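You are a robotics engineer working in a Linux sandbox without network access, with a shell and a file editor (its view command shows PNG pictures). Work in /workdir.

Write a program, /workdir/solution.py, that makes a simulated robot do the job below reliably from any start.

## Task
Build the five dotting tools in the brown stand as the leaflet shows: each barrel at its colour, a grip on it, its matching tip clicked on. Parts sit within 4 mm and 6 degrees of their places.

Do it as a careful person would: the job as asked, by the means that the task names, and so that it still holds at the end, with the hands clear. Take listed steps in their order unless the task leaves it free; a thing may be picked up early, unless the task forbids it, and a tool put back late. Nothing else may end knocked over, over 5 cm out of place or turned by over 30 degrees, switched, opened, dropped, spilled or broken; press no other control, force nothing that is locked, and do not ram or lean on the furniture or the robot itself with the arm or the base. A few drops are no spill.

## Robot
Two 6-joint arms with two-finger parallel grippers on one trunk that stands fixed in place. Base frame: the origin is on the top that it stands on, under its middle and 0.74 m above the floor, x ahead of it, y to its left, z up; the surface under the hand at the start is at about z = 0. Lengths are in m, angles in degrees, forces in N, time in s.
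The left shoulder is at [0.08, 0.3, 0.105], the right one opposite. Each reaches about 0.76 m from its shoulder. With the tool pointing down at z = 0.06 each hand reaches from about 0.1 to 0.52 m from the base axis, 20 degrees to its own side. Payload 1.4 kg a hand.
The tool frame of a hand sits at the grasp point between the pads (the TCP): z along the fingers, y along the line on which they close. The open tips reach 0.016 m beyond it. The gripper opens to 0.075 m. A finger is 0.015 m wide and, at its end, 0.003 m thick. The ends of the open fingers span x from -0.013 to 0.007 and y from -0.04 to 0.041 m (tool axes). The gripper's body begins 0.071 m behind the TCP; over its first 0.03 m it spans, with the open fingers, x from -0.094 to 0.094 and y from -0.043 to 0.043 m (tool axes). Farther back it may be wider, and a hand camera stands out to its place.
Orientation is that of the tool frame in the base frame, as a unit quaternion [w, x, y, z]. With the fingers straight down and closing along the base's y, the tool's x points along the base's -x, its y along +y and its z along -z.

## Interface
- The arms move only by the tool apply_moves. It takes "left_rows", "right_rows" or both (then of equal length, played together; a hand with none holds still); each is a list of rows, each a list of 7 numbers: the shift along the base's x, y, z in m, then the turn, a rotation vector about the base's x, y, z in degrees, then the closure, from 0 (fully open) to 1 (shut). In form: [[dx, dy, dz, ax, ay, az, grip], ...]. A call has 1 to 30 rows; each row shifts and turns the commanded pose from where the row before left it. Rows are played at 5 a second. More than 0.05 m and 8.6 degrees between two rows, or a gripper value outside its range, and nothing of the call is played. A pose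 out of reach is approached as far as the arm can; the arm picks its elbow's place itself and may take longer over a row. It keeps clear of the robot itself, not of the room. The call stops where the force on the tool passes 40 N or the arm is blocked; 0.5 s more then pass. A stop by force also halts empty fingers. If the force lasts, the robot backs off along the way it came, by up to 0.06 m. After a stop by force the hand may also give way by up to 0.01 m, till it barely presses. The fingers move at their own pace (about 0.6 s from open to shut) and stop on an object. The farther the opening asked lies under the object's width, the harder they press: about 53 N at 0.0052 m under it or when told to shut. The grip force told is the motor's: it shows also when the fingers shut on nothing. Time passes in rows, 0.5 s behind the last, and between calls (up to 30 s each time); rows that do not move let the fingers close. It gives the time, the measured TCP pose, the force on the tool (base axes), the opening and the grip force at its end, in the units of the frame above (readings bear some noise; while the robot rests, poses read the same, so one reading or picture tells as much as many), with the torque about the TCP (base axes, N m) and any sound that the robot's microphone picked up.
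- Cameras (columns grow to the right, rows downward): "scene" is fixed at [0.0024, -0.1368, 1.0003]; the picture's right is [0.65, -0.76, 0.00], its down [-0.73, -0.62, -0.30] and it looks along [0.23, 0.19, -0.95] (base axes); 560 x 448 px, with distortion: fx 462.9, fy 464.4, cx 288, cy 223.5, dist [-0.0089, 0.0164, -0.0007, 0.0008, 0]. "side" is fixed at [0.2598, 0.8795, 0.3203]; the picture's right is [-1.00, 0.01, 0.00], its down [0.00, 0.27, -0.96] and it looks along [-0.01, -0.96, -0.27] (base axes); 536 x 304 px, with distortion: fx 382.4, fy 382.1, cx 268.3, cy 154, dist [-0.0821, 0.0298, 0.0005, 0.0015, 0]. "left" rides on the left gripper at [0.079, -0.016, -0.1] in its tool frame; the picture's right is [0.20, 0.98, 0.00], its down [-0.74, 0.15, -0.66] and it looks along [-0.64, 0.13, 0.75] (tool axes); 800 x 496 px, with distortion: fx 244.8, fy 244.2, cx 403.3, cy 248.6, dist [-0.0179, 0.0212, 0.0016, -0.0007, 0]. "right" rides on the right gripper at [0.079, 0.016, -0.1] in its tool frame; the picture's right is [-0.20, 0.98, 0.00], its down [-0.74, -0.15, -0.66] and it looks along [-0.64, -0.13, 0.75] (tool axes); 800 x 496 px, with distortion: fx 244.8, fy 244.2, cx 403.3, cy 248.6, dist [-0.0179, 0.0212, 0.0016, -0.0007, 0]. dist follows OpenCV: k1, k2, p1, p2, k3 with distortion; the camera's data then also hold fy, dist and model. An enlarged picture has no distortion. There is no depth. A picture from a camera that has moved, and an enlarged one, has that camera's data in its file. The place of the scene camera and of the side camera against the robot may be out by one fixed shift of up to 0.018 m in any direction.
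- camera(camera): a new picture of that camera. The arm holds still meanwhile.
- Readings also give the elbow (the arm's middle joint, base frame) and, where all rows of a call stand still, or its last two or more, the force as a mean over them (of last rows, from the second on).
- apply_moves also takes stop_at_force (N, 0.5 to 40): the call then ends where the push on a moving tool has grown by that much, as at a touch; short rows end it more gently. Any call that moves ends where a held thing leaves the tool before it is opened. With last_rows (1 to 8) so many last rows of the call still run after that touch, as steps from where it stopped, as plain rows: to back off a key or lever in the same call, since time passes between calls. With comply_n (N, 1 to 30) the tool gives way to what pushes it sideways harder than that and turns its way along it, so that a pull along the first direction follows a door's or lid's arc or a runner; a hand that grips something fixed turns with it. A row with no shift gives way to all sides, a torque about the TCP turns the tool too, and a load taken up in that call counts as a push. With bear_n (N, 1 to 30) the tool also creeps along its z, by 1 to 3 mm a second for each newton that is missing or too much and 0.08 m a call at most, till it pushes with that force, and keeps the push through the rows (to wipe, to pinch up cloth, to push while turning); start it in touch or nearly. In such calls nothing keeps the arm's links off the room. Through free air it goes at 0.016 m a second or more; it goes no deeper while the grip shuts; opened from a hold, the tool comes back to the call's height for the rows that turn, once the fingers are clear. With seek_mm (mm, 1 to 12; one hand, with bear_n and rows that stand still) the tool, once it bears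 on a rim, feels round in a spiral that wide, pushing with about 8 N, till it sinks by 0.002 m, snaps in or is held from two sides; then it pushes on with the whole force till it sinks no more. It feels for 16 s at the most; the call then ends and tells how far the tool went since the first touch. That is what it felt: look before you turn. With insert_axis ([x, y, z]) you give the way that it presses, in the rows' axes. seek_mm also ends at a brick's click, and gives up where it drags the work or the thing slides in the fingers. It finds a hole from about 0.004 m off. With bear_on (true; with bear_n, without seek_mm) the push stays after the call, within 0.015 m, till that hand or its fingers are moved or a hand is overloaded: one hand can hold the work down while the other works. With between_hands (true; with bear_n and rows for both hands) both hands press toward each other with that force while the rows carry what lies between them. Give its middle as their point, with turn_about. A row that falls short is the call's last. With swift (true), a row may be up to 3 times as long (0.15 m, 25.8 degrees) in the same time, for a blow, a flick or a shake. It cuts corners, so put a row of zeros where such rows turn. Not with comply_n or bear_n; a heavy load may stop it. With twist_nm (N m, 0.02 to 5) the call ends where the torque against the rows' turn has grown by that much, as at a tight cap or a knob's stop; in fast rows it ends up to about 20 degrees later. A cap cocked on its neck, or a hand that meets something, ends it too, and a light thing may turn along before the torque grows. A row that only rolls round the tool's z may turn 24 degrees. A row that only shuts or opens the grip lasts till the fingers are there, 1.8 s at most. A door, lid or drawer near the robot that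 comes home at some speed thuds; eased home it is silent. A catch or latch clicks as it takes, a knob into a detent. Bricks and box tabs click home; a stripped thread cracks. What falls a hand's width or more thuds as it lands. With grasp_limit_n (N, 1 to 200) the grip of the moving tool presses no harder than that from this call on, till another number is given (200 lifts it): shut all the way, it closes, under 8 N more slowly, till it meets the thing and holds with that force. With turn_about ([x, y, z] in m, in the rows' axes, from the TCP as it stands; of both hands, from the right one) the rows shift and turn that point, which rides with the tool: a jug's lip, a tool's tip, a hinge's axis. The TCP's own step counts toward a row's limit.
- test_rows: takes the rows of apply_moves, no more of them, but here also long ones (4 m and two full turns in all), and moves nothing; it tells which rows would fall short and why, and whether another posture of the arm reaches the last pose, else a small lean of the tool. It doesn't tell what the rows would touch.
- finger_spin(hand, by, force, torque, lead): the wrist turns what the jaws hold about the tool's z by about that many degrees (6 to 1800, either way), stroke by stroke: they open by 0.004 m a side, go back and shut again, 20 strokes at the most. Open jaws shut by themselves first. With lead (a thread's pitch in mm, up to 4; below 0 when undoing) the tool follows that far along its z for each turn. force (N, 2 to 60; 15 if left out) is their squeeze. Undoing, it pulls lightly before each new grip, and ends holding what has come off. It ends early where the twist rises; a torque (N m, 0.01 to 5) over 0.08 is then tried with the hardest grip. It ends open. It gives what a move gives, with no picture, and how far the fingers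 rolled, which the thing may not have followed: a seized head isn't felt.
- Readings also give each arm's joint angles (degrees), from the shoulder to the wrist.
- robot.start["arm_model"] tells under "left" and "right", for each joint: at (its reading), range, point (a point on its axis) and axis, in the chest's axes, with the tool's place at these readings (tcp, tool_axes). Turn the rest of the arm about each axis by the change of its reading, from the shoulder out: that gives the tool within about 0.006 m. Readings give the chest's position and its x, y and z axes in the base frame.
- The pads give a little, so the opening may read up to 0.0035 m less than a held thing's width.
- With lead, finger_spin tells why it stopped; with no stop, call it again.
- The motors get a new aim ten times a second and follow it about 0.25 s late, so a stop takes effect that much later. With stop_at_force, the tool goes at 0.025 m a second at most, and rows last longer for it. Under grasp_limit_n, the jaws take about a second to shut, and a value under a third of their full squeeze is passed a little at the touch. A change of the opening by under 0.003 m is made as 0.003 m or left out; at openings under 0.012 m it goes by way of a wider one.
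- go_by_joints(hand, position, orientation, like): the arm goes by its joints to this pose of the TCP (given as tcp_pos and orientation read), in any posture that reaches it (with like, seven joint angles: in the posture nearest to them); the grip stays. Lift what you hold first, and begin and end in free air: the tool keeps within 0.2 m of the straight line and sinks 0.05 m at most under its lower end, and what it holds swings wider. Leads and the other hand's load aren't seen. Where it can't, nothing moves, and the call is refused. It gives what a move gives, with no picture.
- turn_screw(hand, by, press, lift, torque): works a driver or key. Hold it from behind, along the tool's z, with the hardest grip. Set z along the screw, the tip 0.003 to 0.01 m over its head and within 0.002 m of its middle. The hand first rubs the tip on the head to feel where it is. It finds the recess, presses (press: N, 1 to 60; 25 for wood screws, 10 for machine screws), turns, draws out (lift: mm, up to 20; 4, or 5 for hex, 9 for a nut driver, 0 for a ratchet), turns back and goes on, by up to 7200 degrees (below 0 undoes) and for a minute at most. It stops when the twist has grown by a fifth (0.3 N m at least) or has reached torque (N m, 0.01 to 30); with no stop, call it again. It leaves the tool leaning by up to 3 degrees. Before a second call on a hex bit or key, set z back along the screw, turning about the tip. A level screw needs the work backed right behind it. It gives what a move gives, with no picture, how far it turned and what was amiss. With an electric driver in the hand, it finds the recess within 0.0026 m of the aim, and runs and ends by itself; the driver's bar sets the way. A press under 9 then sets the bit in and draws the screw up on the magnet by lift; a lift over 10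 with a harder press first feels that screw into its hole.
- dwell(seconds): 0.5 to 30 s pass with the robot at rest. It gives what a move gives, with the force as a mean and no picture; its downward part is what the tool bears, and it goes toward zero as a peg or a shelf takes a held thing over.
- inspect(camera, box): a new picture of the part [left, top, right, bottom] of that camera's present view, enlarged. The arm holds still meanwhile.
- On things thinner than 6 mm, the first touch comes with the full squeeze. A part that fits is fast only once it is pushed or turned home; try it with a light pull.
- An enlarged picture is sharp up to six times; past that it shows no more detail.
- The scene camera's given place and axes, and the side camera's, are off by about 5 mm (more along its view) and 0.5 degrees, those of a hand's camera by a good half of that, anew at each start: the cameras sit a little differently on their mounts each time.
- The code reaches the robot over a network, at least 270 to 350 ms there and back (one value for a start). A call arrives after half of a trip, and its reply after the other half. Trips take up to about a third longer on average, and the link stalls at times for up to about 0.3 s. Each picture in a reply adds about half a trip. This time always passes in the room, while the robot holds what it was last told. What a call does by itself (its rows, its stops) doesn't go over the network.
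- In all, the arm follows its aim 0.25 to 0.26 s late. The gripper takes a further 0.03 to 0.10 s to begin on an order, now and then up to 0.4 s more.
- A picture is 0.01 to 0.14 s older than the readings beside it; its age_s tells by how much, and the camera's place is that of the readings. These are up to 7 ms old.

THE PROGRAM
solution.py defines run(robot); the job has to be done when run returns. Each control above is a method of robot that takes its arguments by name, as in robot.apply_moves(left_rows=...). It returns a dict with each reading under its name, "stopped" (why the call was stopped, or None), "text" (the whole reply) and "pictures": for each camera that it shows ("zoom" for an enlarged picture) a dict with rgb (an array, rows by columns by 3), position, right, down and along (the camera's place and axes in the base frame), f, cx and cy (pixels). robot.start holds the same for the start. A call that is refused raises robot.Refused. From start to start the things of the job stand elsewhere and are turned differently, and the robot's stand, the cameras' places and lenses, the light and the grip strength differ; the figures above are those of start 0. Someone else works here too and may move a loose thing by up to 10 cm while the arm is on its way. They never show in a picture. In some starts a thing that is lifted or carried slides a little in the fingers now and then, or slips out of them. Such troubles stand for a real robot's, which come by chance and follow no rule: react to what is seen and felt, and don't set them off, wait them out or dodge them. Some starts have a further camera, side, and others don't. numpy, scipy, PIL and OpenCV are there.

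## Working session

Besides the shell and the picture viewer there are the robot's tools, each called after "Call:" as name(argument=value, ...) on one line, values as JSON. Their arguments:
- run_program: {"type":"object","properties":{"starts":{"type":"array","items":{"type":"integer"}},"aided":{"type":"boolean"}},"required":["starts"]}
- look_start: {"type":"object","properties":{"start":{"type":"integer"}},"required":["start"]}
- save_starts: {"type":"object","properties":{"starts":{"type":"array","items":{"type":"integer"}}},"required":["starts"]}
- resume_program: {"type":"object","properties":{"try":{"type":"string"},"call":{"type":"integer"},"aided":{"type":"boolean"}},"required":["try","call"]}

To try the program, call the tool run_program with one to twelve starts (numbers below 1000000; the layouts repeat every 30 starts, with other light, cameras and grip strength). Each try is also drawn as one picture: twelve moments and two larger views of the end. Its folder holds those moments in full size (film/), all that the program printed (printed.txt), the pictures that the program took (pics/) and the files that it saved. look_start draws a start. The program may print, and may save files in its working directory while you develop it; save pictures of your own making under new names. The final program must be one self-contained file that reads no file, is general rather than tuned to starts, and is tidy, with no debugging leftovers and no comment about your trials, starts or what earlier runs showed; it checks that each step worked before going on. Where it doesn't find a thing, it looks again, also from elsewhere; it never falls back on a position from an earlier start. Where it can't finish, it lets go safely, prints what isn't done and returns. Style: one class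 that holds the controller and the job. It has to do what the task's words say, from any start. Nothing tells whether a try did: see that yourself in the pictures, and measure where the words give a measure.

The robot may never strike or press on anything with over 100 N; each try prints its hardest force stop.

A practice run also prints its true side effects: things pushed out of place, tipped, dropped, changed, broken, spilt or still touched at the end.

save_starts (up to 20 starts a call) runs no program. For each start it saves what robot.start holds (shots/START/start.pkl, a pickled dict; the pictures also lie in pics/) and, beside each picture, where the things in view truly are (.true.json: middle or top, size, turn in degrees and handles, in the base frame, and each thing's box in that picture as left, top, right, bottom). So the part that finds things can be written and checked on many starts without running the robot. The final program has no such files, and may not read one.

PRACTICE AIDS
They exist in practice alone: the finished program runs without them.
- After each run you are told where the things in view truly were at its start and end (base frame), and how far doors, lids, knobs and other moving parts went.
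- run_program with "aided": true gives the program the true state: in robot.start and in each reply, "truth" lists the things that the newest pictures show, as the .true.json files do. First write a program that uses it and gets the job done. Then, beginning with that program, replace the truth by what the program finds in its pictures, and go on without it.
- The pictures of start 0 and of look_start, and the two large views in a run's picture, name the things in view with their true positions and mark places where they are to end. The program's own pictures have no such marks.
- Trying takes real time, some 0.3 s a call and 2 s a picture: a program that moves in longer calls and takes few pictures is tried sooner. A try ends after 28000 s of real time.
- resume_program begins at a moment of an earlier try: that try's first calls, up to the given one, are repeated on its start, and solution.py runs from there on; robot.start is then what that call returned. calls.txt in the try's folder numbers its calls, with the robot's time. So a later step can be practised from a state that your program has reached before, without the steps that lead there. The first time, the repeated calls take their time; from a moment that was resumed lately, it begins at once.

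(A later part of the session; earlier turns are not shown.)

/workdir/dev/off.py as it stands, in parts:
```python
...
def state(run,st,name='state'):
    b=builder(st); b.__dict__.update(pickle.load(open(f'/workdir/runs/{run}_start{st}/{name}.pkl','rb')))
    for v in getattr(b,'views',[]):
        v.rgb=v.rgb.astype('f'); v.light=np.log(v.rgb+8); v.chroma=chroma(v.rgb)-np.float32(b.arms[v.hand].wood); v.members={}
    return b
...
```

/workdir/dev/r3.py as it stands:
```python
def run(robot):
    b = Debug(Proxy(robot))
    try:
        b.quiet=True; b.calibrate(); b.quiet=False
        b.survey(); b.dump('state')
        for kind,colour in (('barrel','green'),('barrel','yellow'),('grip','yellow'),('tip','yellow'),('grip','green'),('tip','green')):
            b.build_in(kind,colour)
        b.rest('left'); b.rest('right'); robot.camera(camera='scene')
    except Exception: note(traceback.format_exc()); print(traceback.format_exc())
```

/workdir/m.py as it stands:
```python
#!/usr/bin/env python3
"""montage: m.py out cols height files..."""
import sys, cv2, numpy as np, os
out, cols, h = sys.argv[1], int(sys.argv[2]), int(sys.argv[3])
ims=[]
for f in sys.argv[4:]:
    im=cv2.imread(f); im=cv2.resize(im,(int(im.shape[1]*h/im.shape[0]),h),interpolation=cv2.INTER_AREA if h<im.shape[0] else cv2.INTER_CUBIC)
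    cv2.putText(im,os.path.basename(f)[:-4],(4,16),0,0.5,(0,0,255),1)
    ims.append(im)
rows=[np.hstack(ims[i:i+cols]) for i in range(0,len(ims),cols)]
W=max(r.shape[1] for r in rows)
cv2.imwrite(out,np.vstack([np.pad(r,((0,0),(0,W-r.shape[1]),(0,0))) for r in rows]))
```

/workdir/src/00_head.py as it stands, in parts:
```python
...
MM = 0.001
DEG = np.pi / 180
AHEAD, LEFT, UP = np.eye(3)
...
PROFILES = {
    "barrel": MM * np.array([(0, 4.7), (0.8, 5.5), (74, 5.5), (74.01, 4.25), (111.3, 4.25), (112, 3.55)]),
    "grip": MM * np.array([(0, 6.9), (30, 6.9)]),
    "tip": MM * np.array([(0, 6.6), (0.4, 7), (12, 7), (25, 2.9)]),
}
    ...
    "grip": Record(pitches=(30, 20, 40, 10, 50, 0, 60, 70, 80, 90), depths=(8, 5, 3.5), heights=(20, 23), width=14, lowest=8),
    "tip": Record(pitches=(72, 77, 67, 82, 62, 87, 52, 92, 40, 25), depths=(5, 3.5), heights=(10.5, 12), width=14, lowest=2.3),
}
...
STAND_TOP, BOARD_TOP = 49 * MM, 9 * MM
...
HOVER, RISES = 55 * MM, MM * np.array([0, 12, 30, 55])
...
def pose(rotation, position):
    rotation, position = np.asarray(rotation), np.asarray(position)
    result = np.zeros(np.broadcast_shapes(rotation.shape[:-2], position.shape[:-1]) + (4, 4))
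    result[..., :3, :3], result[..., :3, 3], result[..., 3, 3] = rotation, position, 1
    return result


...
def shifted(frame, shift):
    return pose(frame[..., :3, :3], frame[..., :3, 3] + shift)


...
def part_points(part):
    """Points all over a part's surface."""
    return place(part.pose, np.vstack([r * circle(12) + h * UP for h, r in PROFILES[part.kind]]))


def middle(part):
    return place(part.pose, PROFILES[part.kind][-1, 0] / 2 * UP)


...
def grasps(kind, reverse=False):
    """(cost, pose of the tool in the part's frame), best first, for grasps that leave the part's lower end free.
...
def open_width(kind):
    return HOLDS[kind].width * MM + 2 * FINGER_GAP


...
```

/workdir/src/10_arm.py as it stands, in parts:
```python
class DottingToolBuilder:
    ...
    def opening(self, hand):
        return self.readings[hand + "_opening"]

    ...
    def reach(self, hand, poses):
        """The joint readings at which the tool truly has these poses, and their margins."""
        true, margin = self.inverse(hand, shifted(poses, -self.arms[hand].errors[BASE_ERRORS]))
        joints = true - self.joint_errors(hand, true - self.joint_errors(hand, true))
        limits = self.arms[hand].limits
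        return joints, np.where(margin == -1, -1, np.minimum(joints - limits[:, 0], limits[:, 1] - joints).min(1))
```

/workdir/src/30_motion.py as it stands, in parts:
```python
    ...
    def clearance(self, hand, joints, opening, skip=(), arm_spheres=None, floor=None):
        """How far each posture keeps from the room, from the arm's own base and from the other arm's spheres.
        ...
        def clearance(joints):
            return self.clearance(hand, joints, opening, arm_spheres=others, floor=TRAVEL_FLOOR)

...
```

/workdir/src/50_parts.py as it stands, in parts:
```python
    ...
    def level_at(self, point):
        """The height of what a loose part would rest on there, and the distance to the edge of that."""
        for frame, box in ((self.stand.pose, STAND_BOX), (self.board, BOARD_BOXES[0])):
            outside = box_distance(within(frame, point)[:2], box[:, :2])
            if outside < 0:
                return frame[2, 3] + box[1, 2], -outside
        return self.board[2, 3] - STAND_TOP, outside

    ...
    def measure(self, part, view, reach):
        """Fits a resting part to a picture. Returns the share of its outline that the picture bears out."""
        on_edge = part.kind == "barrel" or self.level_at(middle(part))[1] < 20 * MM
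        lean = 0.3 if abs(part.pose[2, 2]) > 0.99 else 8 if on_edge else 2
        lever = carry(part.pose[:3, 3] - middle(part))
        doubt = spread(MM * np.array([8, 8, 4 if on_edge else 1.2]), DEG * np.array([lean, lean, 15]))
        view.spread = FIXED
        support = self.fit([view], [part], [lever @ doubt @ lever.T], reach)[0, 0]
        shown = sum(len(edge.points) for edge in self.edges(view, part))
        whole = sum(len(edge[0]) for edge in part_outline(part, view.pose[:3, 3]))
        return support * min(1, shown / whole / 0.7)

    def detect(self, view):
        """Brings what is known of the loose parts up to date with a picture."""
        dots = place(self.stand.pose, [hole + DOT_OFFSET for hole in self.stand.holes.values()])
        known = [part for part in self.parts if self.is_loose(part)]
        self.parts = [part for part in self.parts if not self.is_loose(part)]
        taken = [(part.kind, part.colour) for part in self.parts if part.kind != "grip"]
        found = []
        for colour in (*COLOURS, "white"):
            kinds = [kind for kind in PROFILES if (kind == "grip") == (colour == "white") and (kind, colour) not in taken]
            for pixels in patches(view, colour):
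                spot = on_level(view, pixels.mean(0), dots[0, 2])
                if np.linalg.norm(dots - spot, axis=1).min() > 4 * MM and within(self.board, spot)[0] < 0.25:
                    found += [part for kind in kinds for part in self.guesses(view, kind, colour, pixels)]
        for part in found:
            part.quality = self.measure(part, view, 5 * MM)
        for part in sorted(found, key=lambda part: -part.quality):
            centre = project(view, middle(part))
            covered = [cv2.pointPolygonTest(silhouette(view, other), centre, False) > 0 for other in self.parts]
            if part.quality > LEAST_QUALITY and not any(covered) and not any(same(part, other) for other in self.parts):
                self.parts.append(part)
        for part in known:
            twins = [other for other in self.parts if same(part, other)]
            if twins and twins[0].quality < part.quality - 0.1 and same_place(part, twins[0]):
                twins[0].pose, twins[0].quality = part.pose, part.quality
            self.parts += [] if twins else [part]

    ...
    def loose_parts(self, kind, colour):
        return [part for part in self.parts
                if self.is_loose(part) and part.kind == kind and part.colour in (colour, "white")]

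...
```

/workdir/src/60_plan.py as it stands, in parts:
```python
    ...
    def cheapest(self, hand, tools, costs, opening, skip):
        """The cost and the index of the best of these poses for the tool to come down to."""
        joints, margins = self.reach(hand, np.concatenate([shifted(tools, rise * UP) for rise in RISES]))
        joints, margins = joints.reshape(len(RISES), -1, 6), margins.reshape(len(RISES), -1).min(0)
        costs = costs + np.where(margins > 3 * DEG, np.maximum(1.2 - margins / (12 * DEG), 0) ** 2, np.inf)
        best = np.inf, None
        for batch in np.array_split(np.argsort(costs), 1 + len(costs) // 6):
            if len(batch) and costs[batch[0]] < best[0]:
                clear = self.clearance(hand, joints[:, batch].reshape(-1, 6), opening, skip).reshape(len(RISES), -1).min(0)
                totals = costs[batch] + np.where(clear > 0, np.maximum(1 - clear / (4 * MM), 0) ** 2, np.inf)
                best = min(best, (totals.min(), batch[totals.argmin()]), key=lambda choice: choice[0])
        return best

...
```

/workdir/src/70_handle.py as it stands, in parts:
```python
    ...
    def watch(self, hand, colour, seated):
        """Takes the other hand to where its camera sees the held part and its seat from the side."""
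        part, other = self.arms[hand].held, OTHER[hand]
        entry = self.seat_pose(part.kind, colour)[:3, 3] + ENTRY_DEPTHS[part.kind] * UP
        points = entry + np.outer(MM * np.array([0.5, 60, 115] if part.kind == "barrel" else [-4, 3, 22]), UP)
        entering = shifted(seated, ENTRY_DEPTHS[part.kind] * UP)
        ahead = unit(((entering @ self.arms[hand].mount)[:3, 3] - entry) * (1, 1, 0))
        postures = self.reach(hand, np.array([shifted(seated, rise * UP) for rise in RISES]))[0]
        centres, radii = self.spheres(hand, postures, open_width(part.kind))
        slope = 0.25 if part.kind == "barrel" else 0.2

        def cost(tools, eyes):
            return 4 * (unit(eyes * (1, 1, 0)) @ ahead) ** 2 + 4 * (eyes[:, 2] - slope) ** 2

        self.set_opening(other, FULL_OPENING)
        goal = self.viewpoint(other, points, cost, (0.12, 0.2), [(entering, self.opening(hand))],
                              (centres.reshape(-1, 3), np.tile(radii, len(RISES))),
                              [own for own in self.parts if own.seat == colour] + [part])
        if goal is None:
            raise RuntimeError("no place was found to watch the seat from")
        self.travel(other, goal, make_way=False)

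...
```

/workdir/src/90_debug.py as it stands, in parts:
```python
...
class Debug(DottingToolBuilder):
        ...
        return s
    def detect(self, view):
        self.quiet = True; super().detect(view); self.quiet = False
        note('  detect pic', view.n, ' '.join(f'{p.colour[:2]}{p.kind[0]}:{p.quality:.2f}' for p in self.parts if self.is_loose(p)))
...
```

```bash
cd /workdir && sed -n '/detect pic/,$p' runs/013_start0/notes.txt | cut -c1-260
```

```text
  detect pic 35 grb:0.92 yeb:0.88 pub:0.87 blb:0.87 reb:0.86
  #36 t=62.3 r n=7 d=[ -78.  -159.2  -14.3] w=[ 7.1 31.8 -3.8] g=0.00  p [238.1 -71.  102. ] F [2.5, 1.7, 0.7] o 0.075 0.0  
  detect pic 37 blt:1.00 put:1.00 yet:0.98 ret:0.97 grb:0.92 yeb:0.88 pub:0.87 blb:0.87 reb:0.86
  #38 t=66.3 r n=8 d=[ 111.5 -111.2   15.2] w=[  9.1   8.9 -52.8] g=0.00  p [ 350.2 -182.1  117.7] F [0.5, 0.7, 0.8] o 0.075 0.1  
  detect pic 39 yet:1.00 blt:1.00 put:1.00 ret:0.95 whg:0.93 whg:0.90 whg:0.90 whg:0.76 grb:0.92 yeb:0.88 pub:0.87 blb:0.87 reb:0.86
  #40 t=70.0 r n=5 d=[-95.5 -43.   12.1] w=[-3.9 -1.2 12.2] g=0.00  p [ 255.6 -223.8  129.5] F [2.5, 1.0, 0.1] o 0.075 0.1  
  detect pic 41 blt:1.00 put:1.00 yet:0.98 whg:0.97 whg:0.90 ret:0.90 whg:0.89 grt:0.65 whg:0.90 grb:0.92 yeb:0.88 pub:0.87 blb:0.87 reb:0.86
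  #42 t=74.8 r n=10 d=[ 97.  -77.4 -13.3] w=[ -6.2  -1.6 -68.3] g=0.00  p [ 350.8 -302.2  116.4] F [-1.4, 1.7, -1.9] o 0.075 0.1  
  detect pic 43 ret:0.98 whg:0.97 put:0.93 grt:0.89 whg:0.97 whg:0.89 whg:0.61 blt:1.00 yet:0.98 whg:0.90 grb:0.92 yeb:0.88 pub:0.87 blb:0.87 reb:0.86
  #44 t=79.2 r n=9 d=[-87.2 -57.3 -10. ] w=[ 8.4  2.  59.5] g=0.00  p [ 264.7 -358.8  106.5] F [0.3, 0.0, 0.0] o 0.075 0.1  
  detect pic 45 ret:1.00 grt:1.00 whg:0.90 whg:0.97 put:0.93 whg:0.97 whg:0.89 blt:1.00 yet:0.98 whg:0.90 grb:0.92 yeb:0.88 pub:0.87 blb:0.87 reb:0.86
TAKE left green barrel [314.33 238.83  20.96] [ 1.    0.   -0.01] cost 0.84 grasp pitch 78
  #46 t=81.9 l n=1 d=[0. 0. 0.] w=[0. 0. 0.] g=0.73  p [321.9 358.9  99.7] F [1.8, 0.2, -0.7] o 0.0207 0.1  {'left_mean force': [1.08, 0.19, -0.13], 'right_mean force': [-0.28, 0.45, -0.02]}
  #47 t=85.2 l n=12 d=[  26.  -119.8  -13.5] w=[  9.2  -8.8 -78.6] g=0.73  p [348.7 237.1  86.7] F [-2.3, 0.3, 0.0] o 0.0207 0.0  
    fit1 pics [48] ['barrel'] support [[0.96]] [2.29 1.45 1.55] [-0.08 -0.12 -0.65] 0.2s
    fit2 pics [48] ['barrel'] support [[0.96]] [ 0.01 -0.01  0.09] [0.   0.05 0.01] 0.1s
  #49 t=88.5 l n=3 d=[  2.    2.3 -35.7] w=[ 0.2 -0.  -0.6] g=0.73 {'stop_at_force': 10} p [349.9 239.5  51.7] F [0.4, -0.2, 0.6] o 0.0207 0.1  
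    fit3 pics [50] ['barrel'] support [[0.95]] [-0.09 -0.18  0.64] [0.   0.53 0.08] 0.2s
    fit4 pics [50] ['barrel'] support [[0.95]] [0.   0.   0.02] [ 0.    0.01 -0.  ] 0.1s
  #51 t=91.0 l n=2 d=[  1.1  -0.2 -18.8] w=[-0.2  0.5 -0.1] g=0.73 {'stop_at_force': 10} p [351.5 240.1  32.1] F [-0.3, -0.6, 0.9] o 0.0207 0.0  
  #52 t=92.1 l n=1 d=[-0.5 -0.8  0.8] w=[-0.1  0.2  0.3] g=0.73 {'stop_at_force': 10} p [350.8 239.7  32.4] F [-2.2, 0.2, -0.1] o 0.0207 0.1  
  #53 t=93.3 l n=1 d=[0. 0. 0.] w=[0. 0. 0.] g=1.00  p [350.8 239.6  32.5] F [0.0, -0.1, -0.2] o 0.0077 52.9  {'left_mean force': [-0.75, 0.47, 0.1], 'right_mean force': [-0.4, 0.37, 0.09]}
  #54 t=95.0 l n=4 d=[-0.9  0.1 55. ] w=[0. 0. 0.] g=1.00  p [350.2 239.1  85.2] F [-0.2, 0.3, -1.5] o 0.0077 53.2  
    fit5 pics [55] ['barrel'] support [[0.9]] [0.06 0.4  0.33] [ 0.   -0.01 -0.08] 0.1s
  in hand vs plan [16.11  0.27 -0.21] [ -0.25  -0.13 180.  ]
  #56 t=99.9 l n=16 d=[ -41.9 -176.    75.3] w=[-19.5 -91.9 -28.9] g=1.00  p [308.3  64.  161.2] F [-0.1, -0.4, 1.9] o 0.0077 53.2  
  #57 t=104.5 r n=18 d=[ 86.3 354.9  53.3] w=[ -8.7 -69.4 103.4] g=0.00  p [349.7  -4.5 159.3] F [1.4, 0.7, -0.7] o 0.075 0.1  
  #58 t=105.7 l n=1 d=[  0.4  -1.  -10.4] w=[ 0.1 -0.6 -0.3] g=1.00  p [309.   63.4 149.9] F [-1.3, 1.3, -0.7] o 0.0077 52.7  
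    fit6 pics [59, 60] ['barrel', 'stand'] support [[0.86, 0.98], [0.86, 1.0]] [ 0.94 -0.1   1.17] [-0.19 -0.1   0.13] | [ 0.15 -0.47  0.65] [-0.09 -0.21  0.  ] | [ 0.95 -0.55 -0.35] [-0.29  0.11  0.07] 0.5s
  >> off [-0.22  0.94 40.43] tilt [-0.35 -0.54] seat [315.69  58.14  18.24] [0.19 0.29] sup [[0.86, 0.98], [0.86, 1.0]] sd [0.28 0.2  0.1 ]
  #61 t=108.5 l n=1 d=[ 0.8 -0.2 -8.4] w=[-0.5  0.3 -0. ] g=1.00  p [309.   63.1 142.9] F [-1.7, -1.0, 2.1] o 0.0077 53.2  
    fit7 pics [62, 63] ['barrel', 'stand'] support [[0.84, 0.96], [0.84, 1.0]] [1.21 0.94 1.09] [-0.18 -0.09  0.16] | [-0.2   0.41 -0.51] [0.01 0.   0.  ] | [ 1.07  0.51 -0.37] [-0.29 -0.    0.07] 0.6s
  >> off [-0.62 -0.74 33.  ] tilt [-0.22 -0.02] seat [315.86  59.2   18.21] [0.07 0.29] sup [[0.84, 0.96], [0.84, 1.0]] sd [0.25 0.18 0.09]
  #64 t=111.4 l n=1 d=[ 1.   0.8 -1. ] w=[-0.   0.2 -0. ] g=1.00  p [310.4  63.5 141.5] F [-0.5, 0.2, -0.9] o 0.0077 53.0  
    fit8 pics [65, 66] ['barrel', 'stand'] support [[0.81, 0.97], [0.85, 1.0]] [1.48 0.88 1.4 ] [-0.22 -0.09  0.15] | [ 0.31 -0.09  0.32] [-0.06 -0.03 -0.  ] | [ 1.33  0.28 -0.11] [-0.35  0.16  0.08] 0.6s
  >> off [ 0.23 -0.3  31.62] tilt [-0.03  0.07] seat [316.03  58.94  18.48] [0.23 0.35] sup [[0.81, 0.97], [0.85, 1.0]] sd [0.25 0.18 0.09]
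  #67 t=115.9 l n=9 d=[  0.   -0.4 -35.9] w=[0.1 0.  0. ] g=1.00 {'stop_at_force': 8} p [310.9  62.5 109.3] F [-1.8, 1.5, 4.0] o 0.0077 53.2  
    fit9 pics [68, 69] ['barrel', 'stand'] support [[0.84, 0.16], [0.82, 0.98]] [-0.24 -0.18  0.44] [-0.02 -0.02  0.06] | [-1.16  0.6  -0.05] [ 0.64  0.48 -0.03] | [ 0.88 -1.42 -0.71] [-0.11  0.09 -0.04] 0.7s
  >> off [0.54 0.53 0.3 ] tilt [0.02 0.22] seat [315.62  57.37  17.88] [0.17 0.11] sup [[0.84, 0.16], [0.82, 0.98]] sd [0.55 0.41 0.24]
  #70 t=119.1 l n=1 d=[0. 0. 0.] w=[0. 0. 0.] g=0.73  p [310.5  62.5 108.6] F [-0.1, 0.1, 0.7] o 0.0207 0.1  {'left_mean force': [-0.04, 0.39, 1.6], 'right_mean force': [0.19, 0.27, -0.08]}
  #71 t=120.8 l n=4 d=[-0.6  0.6 55.3] w=[ 0. -0.  0.] g=0.73  p [309.4  63.7 161. ] F [-1.1, 2.0, -2.2] o 0.0207 0.0  
    fit10 pics [72, 73] ['barrel', 'stand'] support [[0.85, 0.0], [0.83, 0.99]] [-1.02  0.16  0.9 ] [ 0.04 -0.06  0.08] | [-1.12 -0.02  0.02] [-0.02  0.37 -0.  ] | [ 0.21 -0.71 -0.35] [0.02 0.09 0.02] 0.5s
  >> off [ 0.09 -0.26 -0.05] tilt [0.39 0.36] seat [314.95  58.14  18.24] [ 0.16 -0.02] sup [[0.85, 0.0], [0.83, 0.99]] sd [0.42 0.3  0.08]
TAKE left yellow barrel [315.13 408.92  17.8 ] [ 0.99 -0.07  0.14] cost 0.4 grasp pitch 73
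  #74 t=127.1 l n=18 d=[ 38.9 343.7 -73.4] w=[15.2 78.6 52.3] g=0.73  p [348.6 407.2  88.5] F [0.8, -0.6, -0.4] o 0.0207 0.0  
    fit11 pics [75] ['barrel'] support [[0.86]] [-1.16 -4.88  7.87] [0.68 4.75 3.42] 0.2s
    fit12 pics [75] ['barrel'] support [[0.94]] [ 0.76 -0.53  6.7 ] [0.08 4.42 0.34] 0.1s
  #76 t=130.3 l n=3 d=[  2.    0.5 -37.2] w=[0.2 9.3 3.8] g=0.73 {'stop_at_force': 10} p [351.  407.5  51.5] F [-2.1, -0.4, 1.7] o 0.0207 0.1  
    fit13 pics [77] ['barrel'] support [[0.95]] [ 0.79 -0.56  0.25] [-0.    0.17 -0.23] 0.2s
    fit14 pics [77] ['barrel'] support [[0.95]] [-0.  0.  0.] [-0. -0. -0.] 0.1s
  #78 t=132.8 l n=2 d=[  0.6  -0.6 -18.2] w=[ 0.1  0.1 -0.3] g=0.73 {'stop_at_force': 10} p [352.1 407.   34.3] F [0.2, 0.4, 0.2] o 0.0207 0.1  
  #79 t=133.9 l n=1 d=[-0.5 -0.1 -1. ] w=[0.  0.1 0.1] g=0.73 {'stop_at_force': 10} p [351.4 407.4  32.7] F [-0.8, -0.5, 0.2] o 0.0207 0.0  
  #80 t=135.2 l n=1 d=[0. 0. 0.] w=[0. 0. 0.] g=1.00  p [351.  407.1  32.3] F [0.7, 0.1, 0.9] o 0.0077 52.6  {'left_mean force': [0.15, 0.03, 0.84], 'right_mean force': [0.09, -0.03, 0.13]}
  #81 t=137.0 l n=4 d=[-0.9 -0.2 54.9] w=[-0.  0.  0.] g=1.00  p [350.5 406.5  81.6] F [-2.4, -0.1, -1.3] o 0.0077 53.2  {'left hand out of reach, approached as far as the arm can': 'row 4 (row 4: joint 4 at its end (1 is at the shoulder); short by 0.004 m and
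    fit15 pics [82] ['barrel'] support [[0.92]] [-0.02  0.04 -0.45] [-0.02 -0.8   0.04] 0.1s
  in hand vs plan [14.62  0.11 -0.5 ] [   1.6    -0.06 -179.99]
  #83 t=142.7 l n=19 d=[ -40.7 -297.8   79.1] w=[-13.4 -91.3 -34.9] g=1.00  p [308.9 109.1 161.5] F [-0.1, -1.1, 2.0] o 0.0077 53.3  
  #84 t=143.8 l n=1 d=[  1.   -0.5 -10.8] w=[-0.  -0.3 -0.2] g=1.00  p [309.3 107.8 151. ] F [1.8, -0.1, 2.1] o 0.0077 53.0  
    fit16 pics [85, 86] ['barrel', 'stand'] support [[0.89, 0.99], [0.89, 0.97]] [ 0.52 -0.16  0.87] [-0.11 -0.07  0.19] | [ 0.14  0.57 -0.07] [ 0.4   0.17 -0.01] | [ 1.65 -1.41 -0.66] [-0.16  0.11  0.12] 0.6s
  >> off [-2.23  0.98 41.04] tilt [ 0.16 -0.45] seat [316.38 103.35  17.8 ] [0.18 0.16] sup [[0.89, 0.99], [0.89, 0.97]] sd [0.26 0.19 0.11]
  #87 t=146.7 l n=1 d=[ 2.1 -0.4 -9.1] w=[-0.4 -0.2 -0. ] g=1.00  p [311.3 108.3 141.9] F [-1.0, -1.1, 1.5] o 0.0077 53.1  
    fit17 pics [88, 89] ['barrel', 'stand'] support [[0.89, 0.97], [0.92, 0.96]] [1.27 0.62 0.73] [-0.1  -0.05  0.31] | [-0.18 -0.5   0.46] [-0.03  0.19  0.  ] | [ 2.02 -0.58 -0.73] [-0.15  0.17  0.28] 0.7s
  >> off [-0.27  0.03 32.49] tilt [-0.01 -0.27] seat [316.6  104.18  17.73] [0.24 0.16] sup [[0.89, 0.97], [0.92, 0.96]] sd [0.21 0.16 0.1 ]
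  #90 t=151.6 l n=10 d=[  0.6  -0.  -36.6] w=[-0.3  0.   0. ] g=1.00 {'stop_at_force': 8} p [312.3 107.2 109.6] F [0.5, 0.3, -1.0] o 0.0077 52.8 stopped in row 10 (left hand): the force on the tool changed by as much as was asked; the commanded pose now lies o
    fit18 pics [91, 92] ['barrel', 'stand'] support [[0.78, 0.55], [0.88, 0.94]] [0.07 0.23 0.32] [0.04 0.04 0.21] | [-0.96  0.4   0.1 ] [ 0.33  0.42 -0.01] | [ 1.93 -2.3  -0.43] [-0.08  0.26 -0.25] 0.8s
  >> off [-0.12  0.63  0.08] tilt [-0.1  -0.07] seat [316.88 102.5   18.1 ] [0.33 0.08] sup [[0.78, 0.55], [0.88, 0.94]] sd [0.43 0.36 0.17]
  #93 t=154.8 l n=1 d=[0. 0. 0.] w=[0. 0. 0.] g=0.73  p [312.7 107.7 109.6] F [-1.3, -0.1, -0.4] o 0.0207 0.1  {'left_mean force': [-0.06, -0.45, 0.1], 'right_mean force': [-0.13, 0.04, -0.2]}
  #94 t=156.5 l n=4 d=[-0.6  0.4 55.1] w=[0. 0. 0.] g=0.73  p [312.2 107.8 164.4] F [1.0, 0.8, -1.8] o 0.0207 0.1  
    fit19 pics [95, 96] ['barrel', 'stand'] support [[0.82, 1.0], [0.84, 0.94]] [-0.16  0.7   0.54] [-0.04 -0.15  0.27] | [-0.06 -0.4  -0.19] [-0.15  0.06  0.  ] | [ 1.95 -1.67 -0.34] [-0.14 -0.03 -0.18] 0.5s
  >> off [-0.29 -0.36 -0.15] tilt [0.25 0.02] seat [316.99 103.09  18.13] [0.05 0.14] sup [[0.82, 1.0], [0.84, 0.94]] sd [0.38 0.28 0.07]
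TAKE right white grip [ 345.6  -247.09   21.91] [0. 0. 1.] cost 0.0 grasp pitch 30
  #97 t=159.7 r n=1 d=[0. 0. 0.] w=[0. 0. 0.] g=0.65  p [350.2  -4.5 160.7] F [0.6, 0.8, -1.0] o 0.026 0.1  {'left_mean force': [0.52, 0.05, -0.92], 'right_mean force': [0.07, 0.43, -0.04]}
  #98 t=162.7 r n=10 d=[  -4.5 -242.8  -69.4] w=[ -9.4  16.7 -36.9] g=0.65  p [ 346.1 -246.2   91.5] F [1.2, 0.7, -0.5] o 0.026 0.0  
    fit20 pics [99] ['grip'] support [[0.84]] [-0.64 -1.35  0.5 ] [-0.22  0.19 -0.09] 0.1s
    fit21 pics [99] ['grip'] support [[0.83]] [ 0.02 -0.03 -0.07] [-0.11  0.14 -0.93] 0.1s
  #100 t=166.0 r n=3 d=[ -0.3  -2.2 -36.9] w=[-0.4  0.6 -0.1] g=0.65 {'stop_at_force': 10} p [ 345.2 -249.3   55.5] F [0.1, -0.1, 0.8] o 0.026 0.0  
    fit22 pics [101] ['grip'] support [[0.91]] [ 0.21  0.5  -0.65] [ 0.04  0.08 -3.03] 0.1s
    fit23 pics [101] ['grip'] support [[0.92]] [-0.12 -0.01  0.01] [-0.05  0.13 -1.2 ] 0.1s
  #102 t=168.4 r n=2 d=[  1.1   1.4 -19.6] w=[-0.  -0.1  0.1] g=0.65 {'stop_at_force': 10} p [ 345.4 -247.8   35.7] F [0.9, 0.3, 1.6] o 0.026 0.0  
  #103 t=169.5 r n=1 d=[ 0.9 -0.1  0.2] w=[ 0.  -0.1 -0. ] g=0.65 {'stop_at_force': 10} p [ 346.5 -247.7   35.1] F [-1.3, -0.4, -0.5] o 0.026 0.0  
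  #104 t=170.8 r n=1 d=[0. 0. 0.] w=[0. 0. 0.] g=1.00  p [ 346.8 -248.1   35.2] F [1.5, 0.0, 1.8] o 0.0129 53.2  {'left_mean force': [0.52, -0.07, -0.11], 'right_mean force': [1.0, -0.33, 0.89]}
  #105 t=172.5 r n=4 d=[-0.9 -0.2 55.2] w=[ 0. -0.  0.] g=1.00  p [ 345.7 -248.5   89.3] F [0.6, -0.5, -1.4] o 0.0129 52.7  
    fit24 pics [106] ['grip'] support [[0.71]] [ 0.78 -0.23  0.4 ] [-0.17 -1.15  0.02] 0.1s
  in hand vs plan [ 0.18  0.86 -0.99] [  0.27   1.16 -10.  ]
  #107 t=175.8 l n=9 d=[ 19.1 222.8  56. ] w=[14.5 39.5 40.6] g=0.73  p [331.4 330.4 220.5] F [1.2, -0.1, -0.9] o 0.0207 0.0  
  #108 t=179.6 r n=14 d=[-33.  349.2  92.2] w=[ 0.6  1.  50.3] g=1.00  p [312.5 101.7 181.6] F [2.6, 4.4, 2.1] o 0.0129 53.5  
  #109 t=181.0 l n=1 d=[0. 0. 0.] w=[0. 0. 0.] g=0.00  p [331.7 330.2 220.8] F [-0.3, -0.7, -0.3] o 0.075 0.0  {'left_mean force': [-0.03, 0.04, 0.06], 'right_mean force': [1.28, 1.58, 1.16]}
  #110 t=183.9 l n=9 d=[ -40.9 -102.5   -5.9] w=[ -1.4 -32.1  -4.3] g=0.00  p [289.4 228.8 214.4] F [1.1, -0.2, 0.9] o 0.075 0.2  
  #111 t=185.0 r n=1 d=[ 0.5 -0.6 -9.4] w=[ 0.1 -0.1 -0.1] g=1.00  p [313.6 100.6 170.9] F [1.0, 3.2, 1.1] o 0.0129 53.0  
    fit25 pics [112, 113] ['grip', 'barrel'] support [[0.79, 0.96], [0.75, 0.75]] [ 1.49 -1.59  1.13] [-0.19  0.09 -0.09] | [ 0.06 -0.45 -0.18] [-0.3   0.36  0.  ] | [ 2.25 -0.58  0.76] [ 0.24  0.09 -0.  ] 0.3s
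  >> off [ 1.67  1.32 46.27] tilt [ 0.28 -0.93] seat [319.46 102.05  92.74] [ 0.39 -0.08] sup [[0.79, 0.96], [0.75, 0.75]] sd [0.2  0.23 0.18]
  #114 t=187.4 r n=1 d=[ 2.  -0.3 -6.2] w=[ 0.9 -0.4 -0. ] g=1.00  p [315.7 100.1 164.5] F [0.9, 2.5, 1.5] o 0.0129 53.1  
    fit26 pics [115, 116] ['grip', 'barrel'] support [[0.82, 1.0], [0.74, 1.0]] [ 1.77 -1.87  0.82] [-0.18 -0.04 -0.08] | [-0.07 -0.1   0.03] [ 0.27  0.01 -0.  ] | [ 2.56 -0.78  0.5 ] [ 0.17  0.05 -0.  ] 0.3s
  >> off [ 0.04  0.32 40.14] tilt [-0.39  0.31] seat [319.7  101.95  92.48] [ 0.34 -0.01] sup [[0.82, 1.0], [0.74, 1.0]] sd [0.19 0.22 0.16]
  #117 t=191.9 r n=11 d=[  0.5   1.3 -44. ] w=[-0.5 -0.1 -0. ] g=1.00 {'stop_at_force': 8} p [316.1 102.2 124.5] F [2.5, 3.4, 3.7] o 0.0129 53.4  
    fit27 pics [118, 119] ['grip', 'barrel'] support [[0.96, 0.69], [0.0, 0.0]] [0. 0. 0.] [0. 0. 0.] | [-0.31  0.03 -0.43] [-0.23  0.57  0.  ] | [ 1.16 -0.16 -1.23] [ 0.29  0.28 -0.  ] 0.3s
  >> off [-0.13 -1.18  1.28] tilt [-0.32  0.4 ] seat [318.61 102.41  90.75] [ 0.58 -0.13] sup [[0.96, 0.69], [0.0, 0.0]] sd [0.36 0.44 0.42]
  #120 t=194.7 r n=1 d=[0. 0. 0.] w=[0. 0. 0.] g=0.65  p [315.3 102.1 122.8] F [0.0, -1.6, -1.2] o 0.0259 0.1  {'left_mean force': [0.48, 0.18, 0.33], 'right_mean force': [-1.42, -2.22, -0.68]}
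  #121 t=196.3 r n=4 d=[-0.7 -1.1 54.7] w=[-0.  0.  0.] g=0.65  p [314.4 100.4 177.3] F [-1.6, -3.4, -1.7] o 0.0259 0.0  
    fit28 pics [122, 123] ['grip', 'barrel'] support [[0.89, 0.94], [0.71, 0.82]] [-0.07 -0.95  0.43] [-0.11 -0.09 -0.11] | [-0.99  0.41  0.45] [ 0.33 -0.56 -0.01] | [0.54 0.24 0.71] [ 0.18  0.11 -0.  ] 0.3s
  >> off [-0.12 -0.98 -0.21] tilt [-0.3   0.99] seat [317.78 102.95  92.69] [ 0.41 -0.02] sup [[0.89, 0.94], [0.71, 0.82]] sd [0.18 0.23 0.31]
Traceback (most recent call last):
  File "solution.py", line 1402, in run
    b.build_in(kind,colour)
    ~~~~~~~~~~^^^^^^^^^^^^^
  File "solution.py", line 1336, in build_in
    raise RuntimeError("no plan")
RuntimeError: no plan
```

View /workdir/runs/013_start0/film.png

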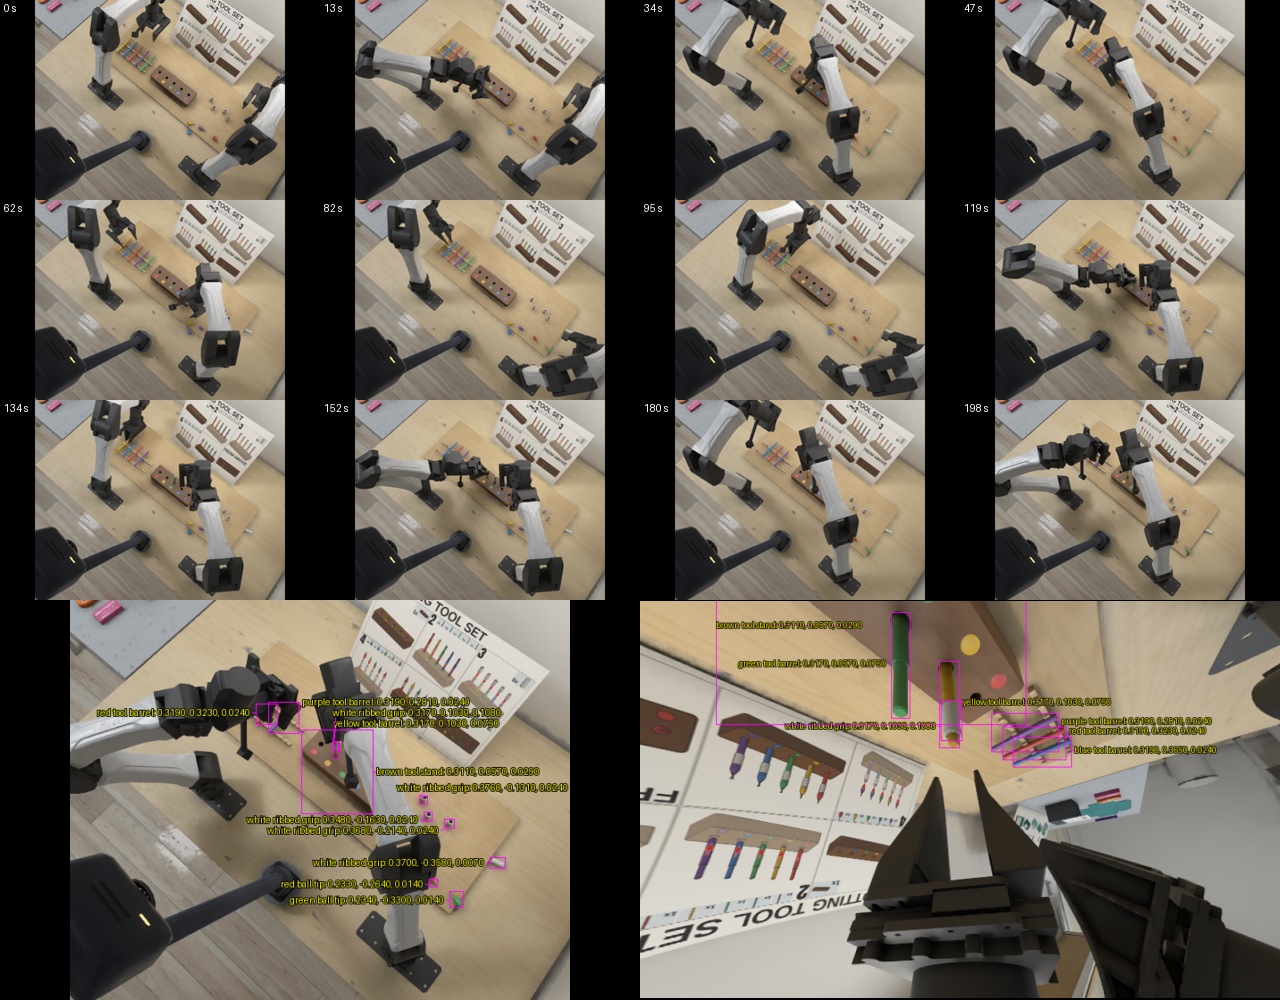

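```bash
cd /workdir/dev && cat > p2.py <<'E'
from off import *
b=state('013',0)
for p in b.parts: print(p.kind,p.colour,middle(p)*1000,p.pose[:3,2],round(p.quality,2))
p=b.loose_parts('tip','yellow')[0]
for c,g in grasps('tip')[:14]:
    t=p.pose@g; j,m=b.reach('right',np.array([shifted(t,r*UP) for r in RISES]))
    print(round(np.degrees(np.arccos(-g[2,2]))),g[:3,3]*1000,m/DEG,b.clearance('right',j,open_width('tip'),[p])*1000)
E
python3 p2.py; cd ../runs/013_start0; ../../m.py ../../v/a.png 1 400 fit008.jpg fit009.jpg fit026.jpg fit027.jpg
```

```text
tip red [ 228.58 -257.9    14.29] [-0.26 -0.94 -0.23] 1.0
tip green [ 227.43 -335.96   13.54] [ 0.25  0.94 -0.24] 1.0
grip white [ 363.24 -354.34    4.49] [-0.23  0.97 -0.  ] 0.9
grip white [ 345.6  -247.09   21.91] [0. 0. 1.] 0.97
tip purple [ 228.92 -179.71   14.06] [ 0.   -0.97 -0.24] 0.93
grip white [ 362.09 -213.82   23.1 ] [0. 0. 1.] 0.97
grip white [ 342.1  -163.66   22.81] [0. 0. 1.] 0.89
tip blue [ 176.47 -145.44    5.31] [ 0.42  0.88 -0.21] 1.0
tip yellow [ 212.39 -126.24   12.  ] [ 0.56 -0.81 -0.16] 0.98
grip white [ 369.41 -131.86   22.31] [0. 0. 1.] 0.9
barrel green [314.33 238.83  20.96] [ 1.    0.   -0.01] 0.92
barrel yellow [315.13 408.92  17.8 ] [ 0.99 -0.07  0.14] 0.88
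barrel purple [314.53 280.76  21.38] [ 1.   -0.   -0.01] 0.87
barrel blue [314.97 365.23  20.17] [ 1.   -0.   -0.04] 0.87
barrel red [314.73 322.73  21.69] [ 1.   -0.   -0.01] 0.86
72 [-10.08   0.    13.78] [39.46 36.28 31.6  25.28] [-3.31  8.35 24.07 47.72]
72 [-10.08   0.    15.28] [39.35 36.18 31.5  25.18] [-3.56  7.34 23.39 46.91]
67 [-9.76  0.   14.64] [38.99 35.84 31.18 24.86] [-5.22  5.36 20.96 44.87]
77 [-10.33   0.    12.88] [39.06 36.42 31.73 25.44] [-3.05  8.95 26.95 49.79]
72 [-11.51   0.    14.24] [39.02 35.85 31.18 24.88] [-1.98  9.03 25.11 48.66]
67 [-9.76  0.   16.14] [38.85 35.7  31.05 24.74] [-5.64  4.53 20.27 44.37]
77 [-10.33   0.    14.38] [39.44 36.34 31.66 25.37] [-3.3   8.7  26.54 48.99]
72 [-11.51   0.    15.74] [38.91 35.75 31.08 24.78] [-2.22  8.09 24.47 47.88]
82 [-10.5    0.    11.98] [35.26 35.26 31.6  25.34] [-2.76  9.24 27.24 51.59]
62 [-9.36  0.   15.48] [38.16 35.07 30.46 24.17] [-8.58  1.34 16.4  38.08]
67 [-11.14   0.    15.23] [38.54 35.4  30.75 24.45] [-4.29  6.07 21.88 45.96]
77 [-11.79   0.    13.22] [39.18 36.   31.33 25.04] [-1.67 10.33 28.33 50.84]
62 [-9.36  0.   16.98] [37.98 34.89 30.29 24.01] [-9.16  1.12 16.09 37.82]
82 [-10.5    0.    13.48] [35.64 35.64 31.56 25.3 ] [-3.01  8.99 26.99 50.59]
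```

View /workdir/v/a.png

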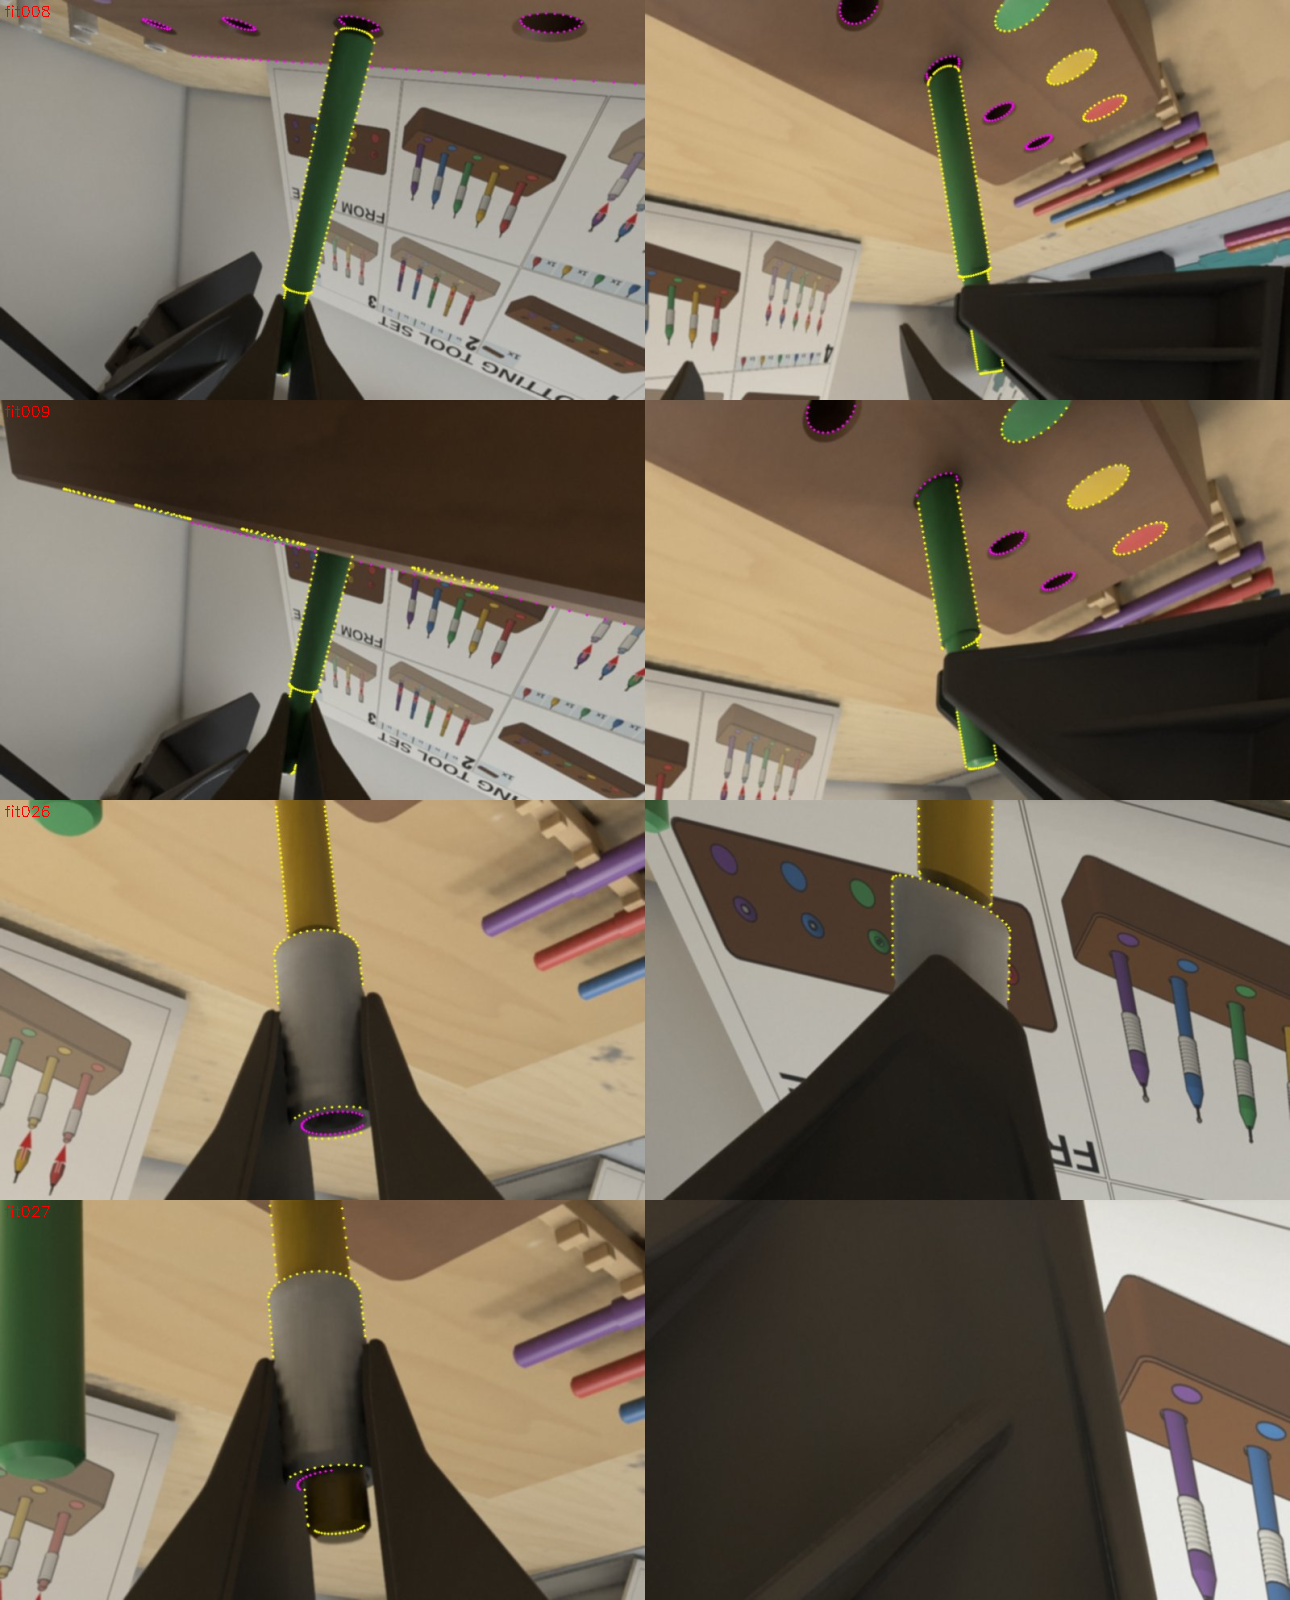

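```bash
cd /workdir && python3 - <<'E'
p='/workdir/src/50_parts.py'; s=open(p).read()
s=s.replace('''        on_edge = part.kind == "barrel" or self.level_at(middle(part))[1] < 20 * MM
''','''        on_edge = self.level_at(middle(part))[1] < 8 * MM + PROFILES[part.kind][-1, 0] / 2
''')
s=s.replace("4 if on_edge else 1.2]","4 if on_edge or part.kind == \"barrel\" else 1.2]")
s=s.replace('''    def detect(self, view):''','''    def settle(self, part):
        """Sets a part that was seen a little over or under the table's, the board's or the stand's top down on it."""
        gaps = self.board[2, 3] - STAND_TOP + np.array([0, BOARD_TOP, STAND_TOP]) - part_points(part)[:, 2].min()
        gap = min(gaps, key=abs)
        part.pose = shifted(part.pose, gap * (abs(gap) < 5 * MM) * UP)

    def detect(self, view):''')
s=s.replace('''                self.parts.append(part)
        for part in known:''','''                self.settle(part)
                self.parts.append(part)
        for part in known:''')
open(p,'w').write(s)
p='/workdir/src/60_plan.py'; s=open(p).read()
s=s.replace("1 - clear / (4 * MM), 0) ** 2","1 - clear / (2 * MM), 0) ** 2")
open(p,'w').write(s)
p='/workdir/src/00_head.py'; s=open(p).read()
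s=s.replace("depths=(5, 3.5), heights=(10.5, 12)","depths=(5, 4, 3), heights=(10.5, 12)")
open(p,'w').write(s)
p='/workdir/src/70_handle.py'; s=open(p).read()
s=s.replace("[(entering, self.opening(hand))],","[(entering, self.opening(hand))],")
open(p,'w').write(s)
E
sed -i "s/(('barrel','green'),('barrel','yellow'),('grip','yellow'),('tip','yellow'),('grip','green'),('tip','green'))/(('barrel','green'),('grip','green'),('tip','green'),('barrel','red'),('grip','red'),('tip','red'))/" dev/r3.py; ./build.sh src/90_debug.py dev/r3.py
```

```text
1411 solution.py
```

Call:
run_program(starts=[0])

```text
start 0: the program ran to its end; ended at 350 s after 247 calls; force stops 0; side effects: none; picture: runs/014_start0/film.png
truly, at the start (base frame, m): red tool barrel middle [0.319, 0.323, 0.024], turned 90.0 degrees; white ribbed grip middle [0.376, -0.131, 0.024], turned -54.0 degrees; yellow tool barrel middle [0.319, 0.407, 0.024], turned 90.0 degrees; white ribbed grip middle [0.348, -0.163, 0.024], turned -90.0 degrees; green tool barrel middle [0.319, 0.239, 0.024], turned 90.0 degrees; white ribbed grip middle [0.368, -0.214, 0.024], turned 72.0 degrees; blue tool barrel middle [0.319, 0.365, 0.024], turned 90.0 degrees; white ribbed grip middle [0.348, -0.247, 0.024], turned -90.0 degrees; purple tool barrel middle [0.319, 0.281, 0.024], turned 90.0 degrees; white ribbed grip middle [0.37, -0.358, 0.007], turned 13.0 degrees; red ball tip middle [0.234, -0.264, 0.014], turned -106.0 degrees; yellow ball tip middle [0.222, -0.13, 0.014], turned -55.0 degrees; green ball tip middle [0.235, -0.33, 0.014], turned 75.0 degrees; blue ball tip middle [0.185, -0.137, 0.005], turned 147.0 degrees; purple ball tip middle [0.232, -0.186, 0.015], turned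 -85.0 degrees; tool work board middle [0.348, 0.059, 0.012], turned -90.0 degrees
truly, at the end (base frame, m): red tool barrel middle [0.322, 0.156, 0.075], turned 31.0 degrees; white ribbed grip middle [0.322, 0.156, 0.108], turned -23.0 degrees; yellow tool barrel middle [0.319, 0.407, 0.024], turned 90.0 degrees; white ribbed grip middle [0.348, -0.161, 0.024], turned -89.0 degrees; green tool barrel middle [0.321, 0.064, 0.075], turned 48.0 degrees; white ribbed grip middle [0.368, -0.214, 0.024], turned 72.0 degrees; blue tool barrel middle [0.319, 0.365, 0.024], turned 90.0 degrees; white ribbed grip middle [0.321, 0.063, 0.108], turned -55.0 degrees; purple tool barrel middle [0.319, 0.281, 0.024], turned 90.0 degrees; white ribbed grip middle [0.37, -0.358, 0.007], turned 13.0 degrees; red ball tip middle [0.33, -0.173, 0.014], turned -93.0 degrees; yellow ball tip middle [0.221, -0.131, 0.014], turned -94.0 degrees; green ball tip middle [0.319, 0.06, 0.147], turned -142.0 degrees; blue ball tip middle [0.185, -0.137, 0.005], turned 147.0 degrees; purple ball tip middle [0.231, -0.187, 0.015], turned -132.0 degrees; brown tool stand middle [0.315, 0.063, 0.029], turned -90.0 degrees
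Traceback (most recent call last):
  File "solution.py", line 1409, in run
    b.build_in(kind,colour)
    ~~~~~~~~~~^^^^^^^^^^^^^
  File "solution.py", line 1346, in build_in
    self.seat_part(plan.hand, colour)
    ~~~~~~~~~~~~~~^^^^^^^^^^^^^^^^^^^
  File "solution.py", line 1317, in seat_part
    self.travel(hand, self.reach(hand, shifted(seated, (ENTRY_DEPTHS[part.kind] + 20 * MM) * UP))[0][0])
    ~~~~~~~~~~~^^^^^^^^^^^^^^^^^^^^^^^^^^^^^^^^^^^^^^^^^^^^^^^^^^^^^^^^^^^^^^^^^^^^^^^^^^^^^^^^^^^^^^^^^
  File "solution.py", line 851, in travel
    raise RuntimeError(f"the {hand} arm did not get there: {stopped}")
RuntimeError: the right arm did not get there: stopped in row 13 (right hand): the held thing left the tool; the commanded pose is now the measured one
```

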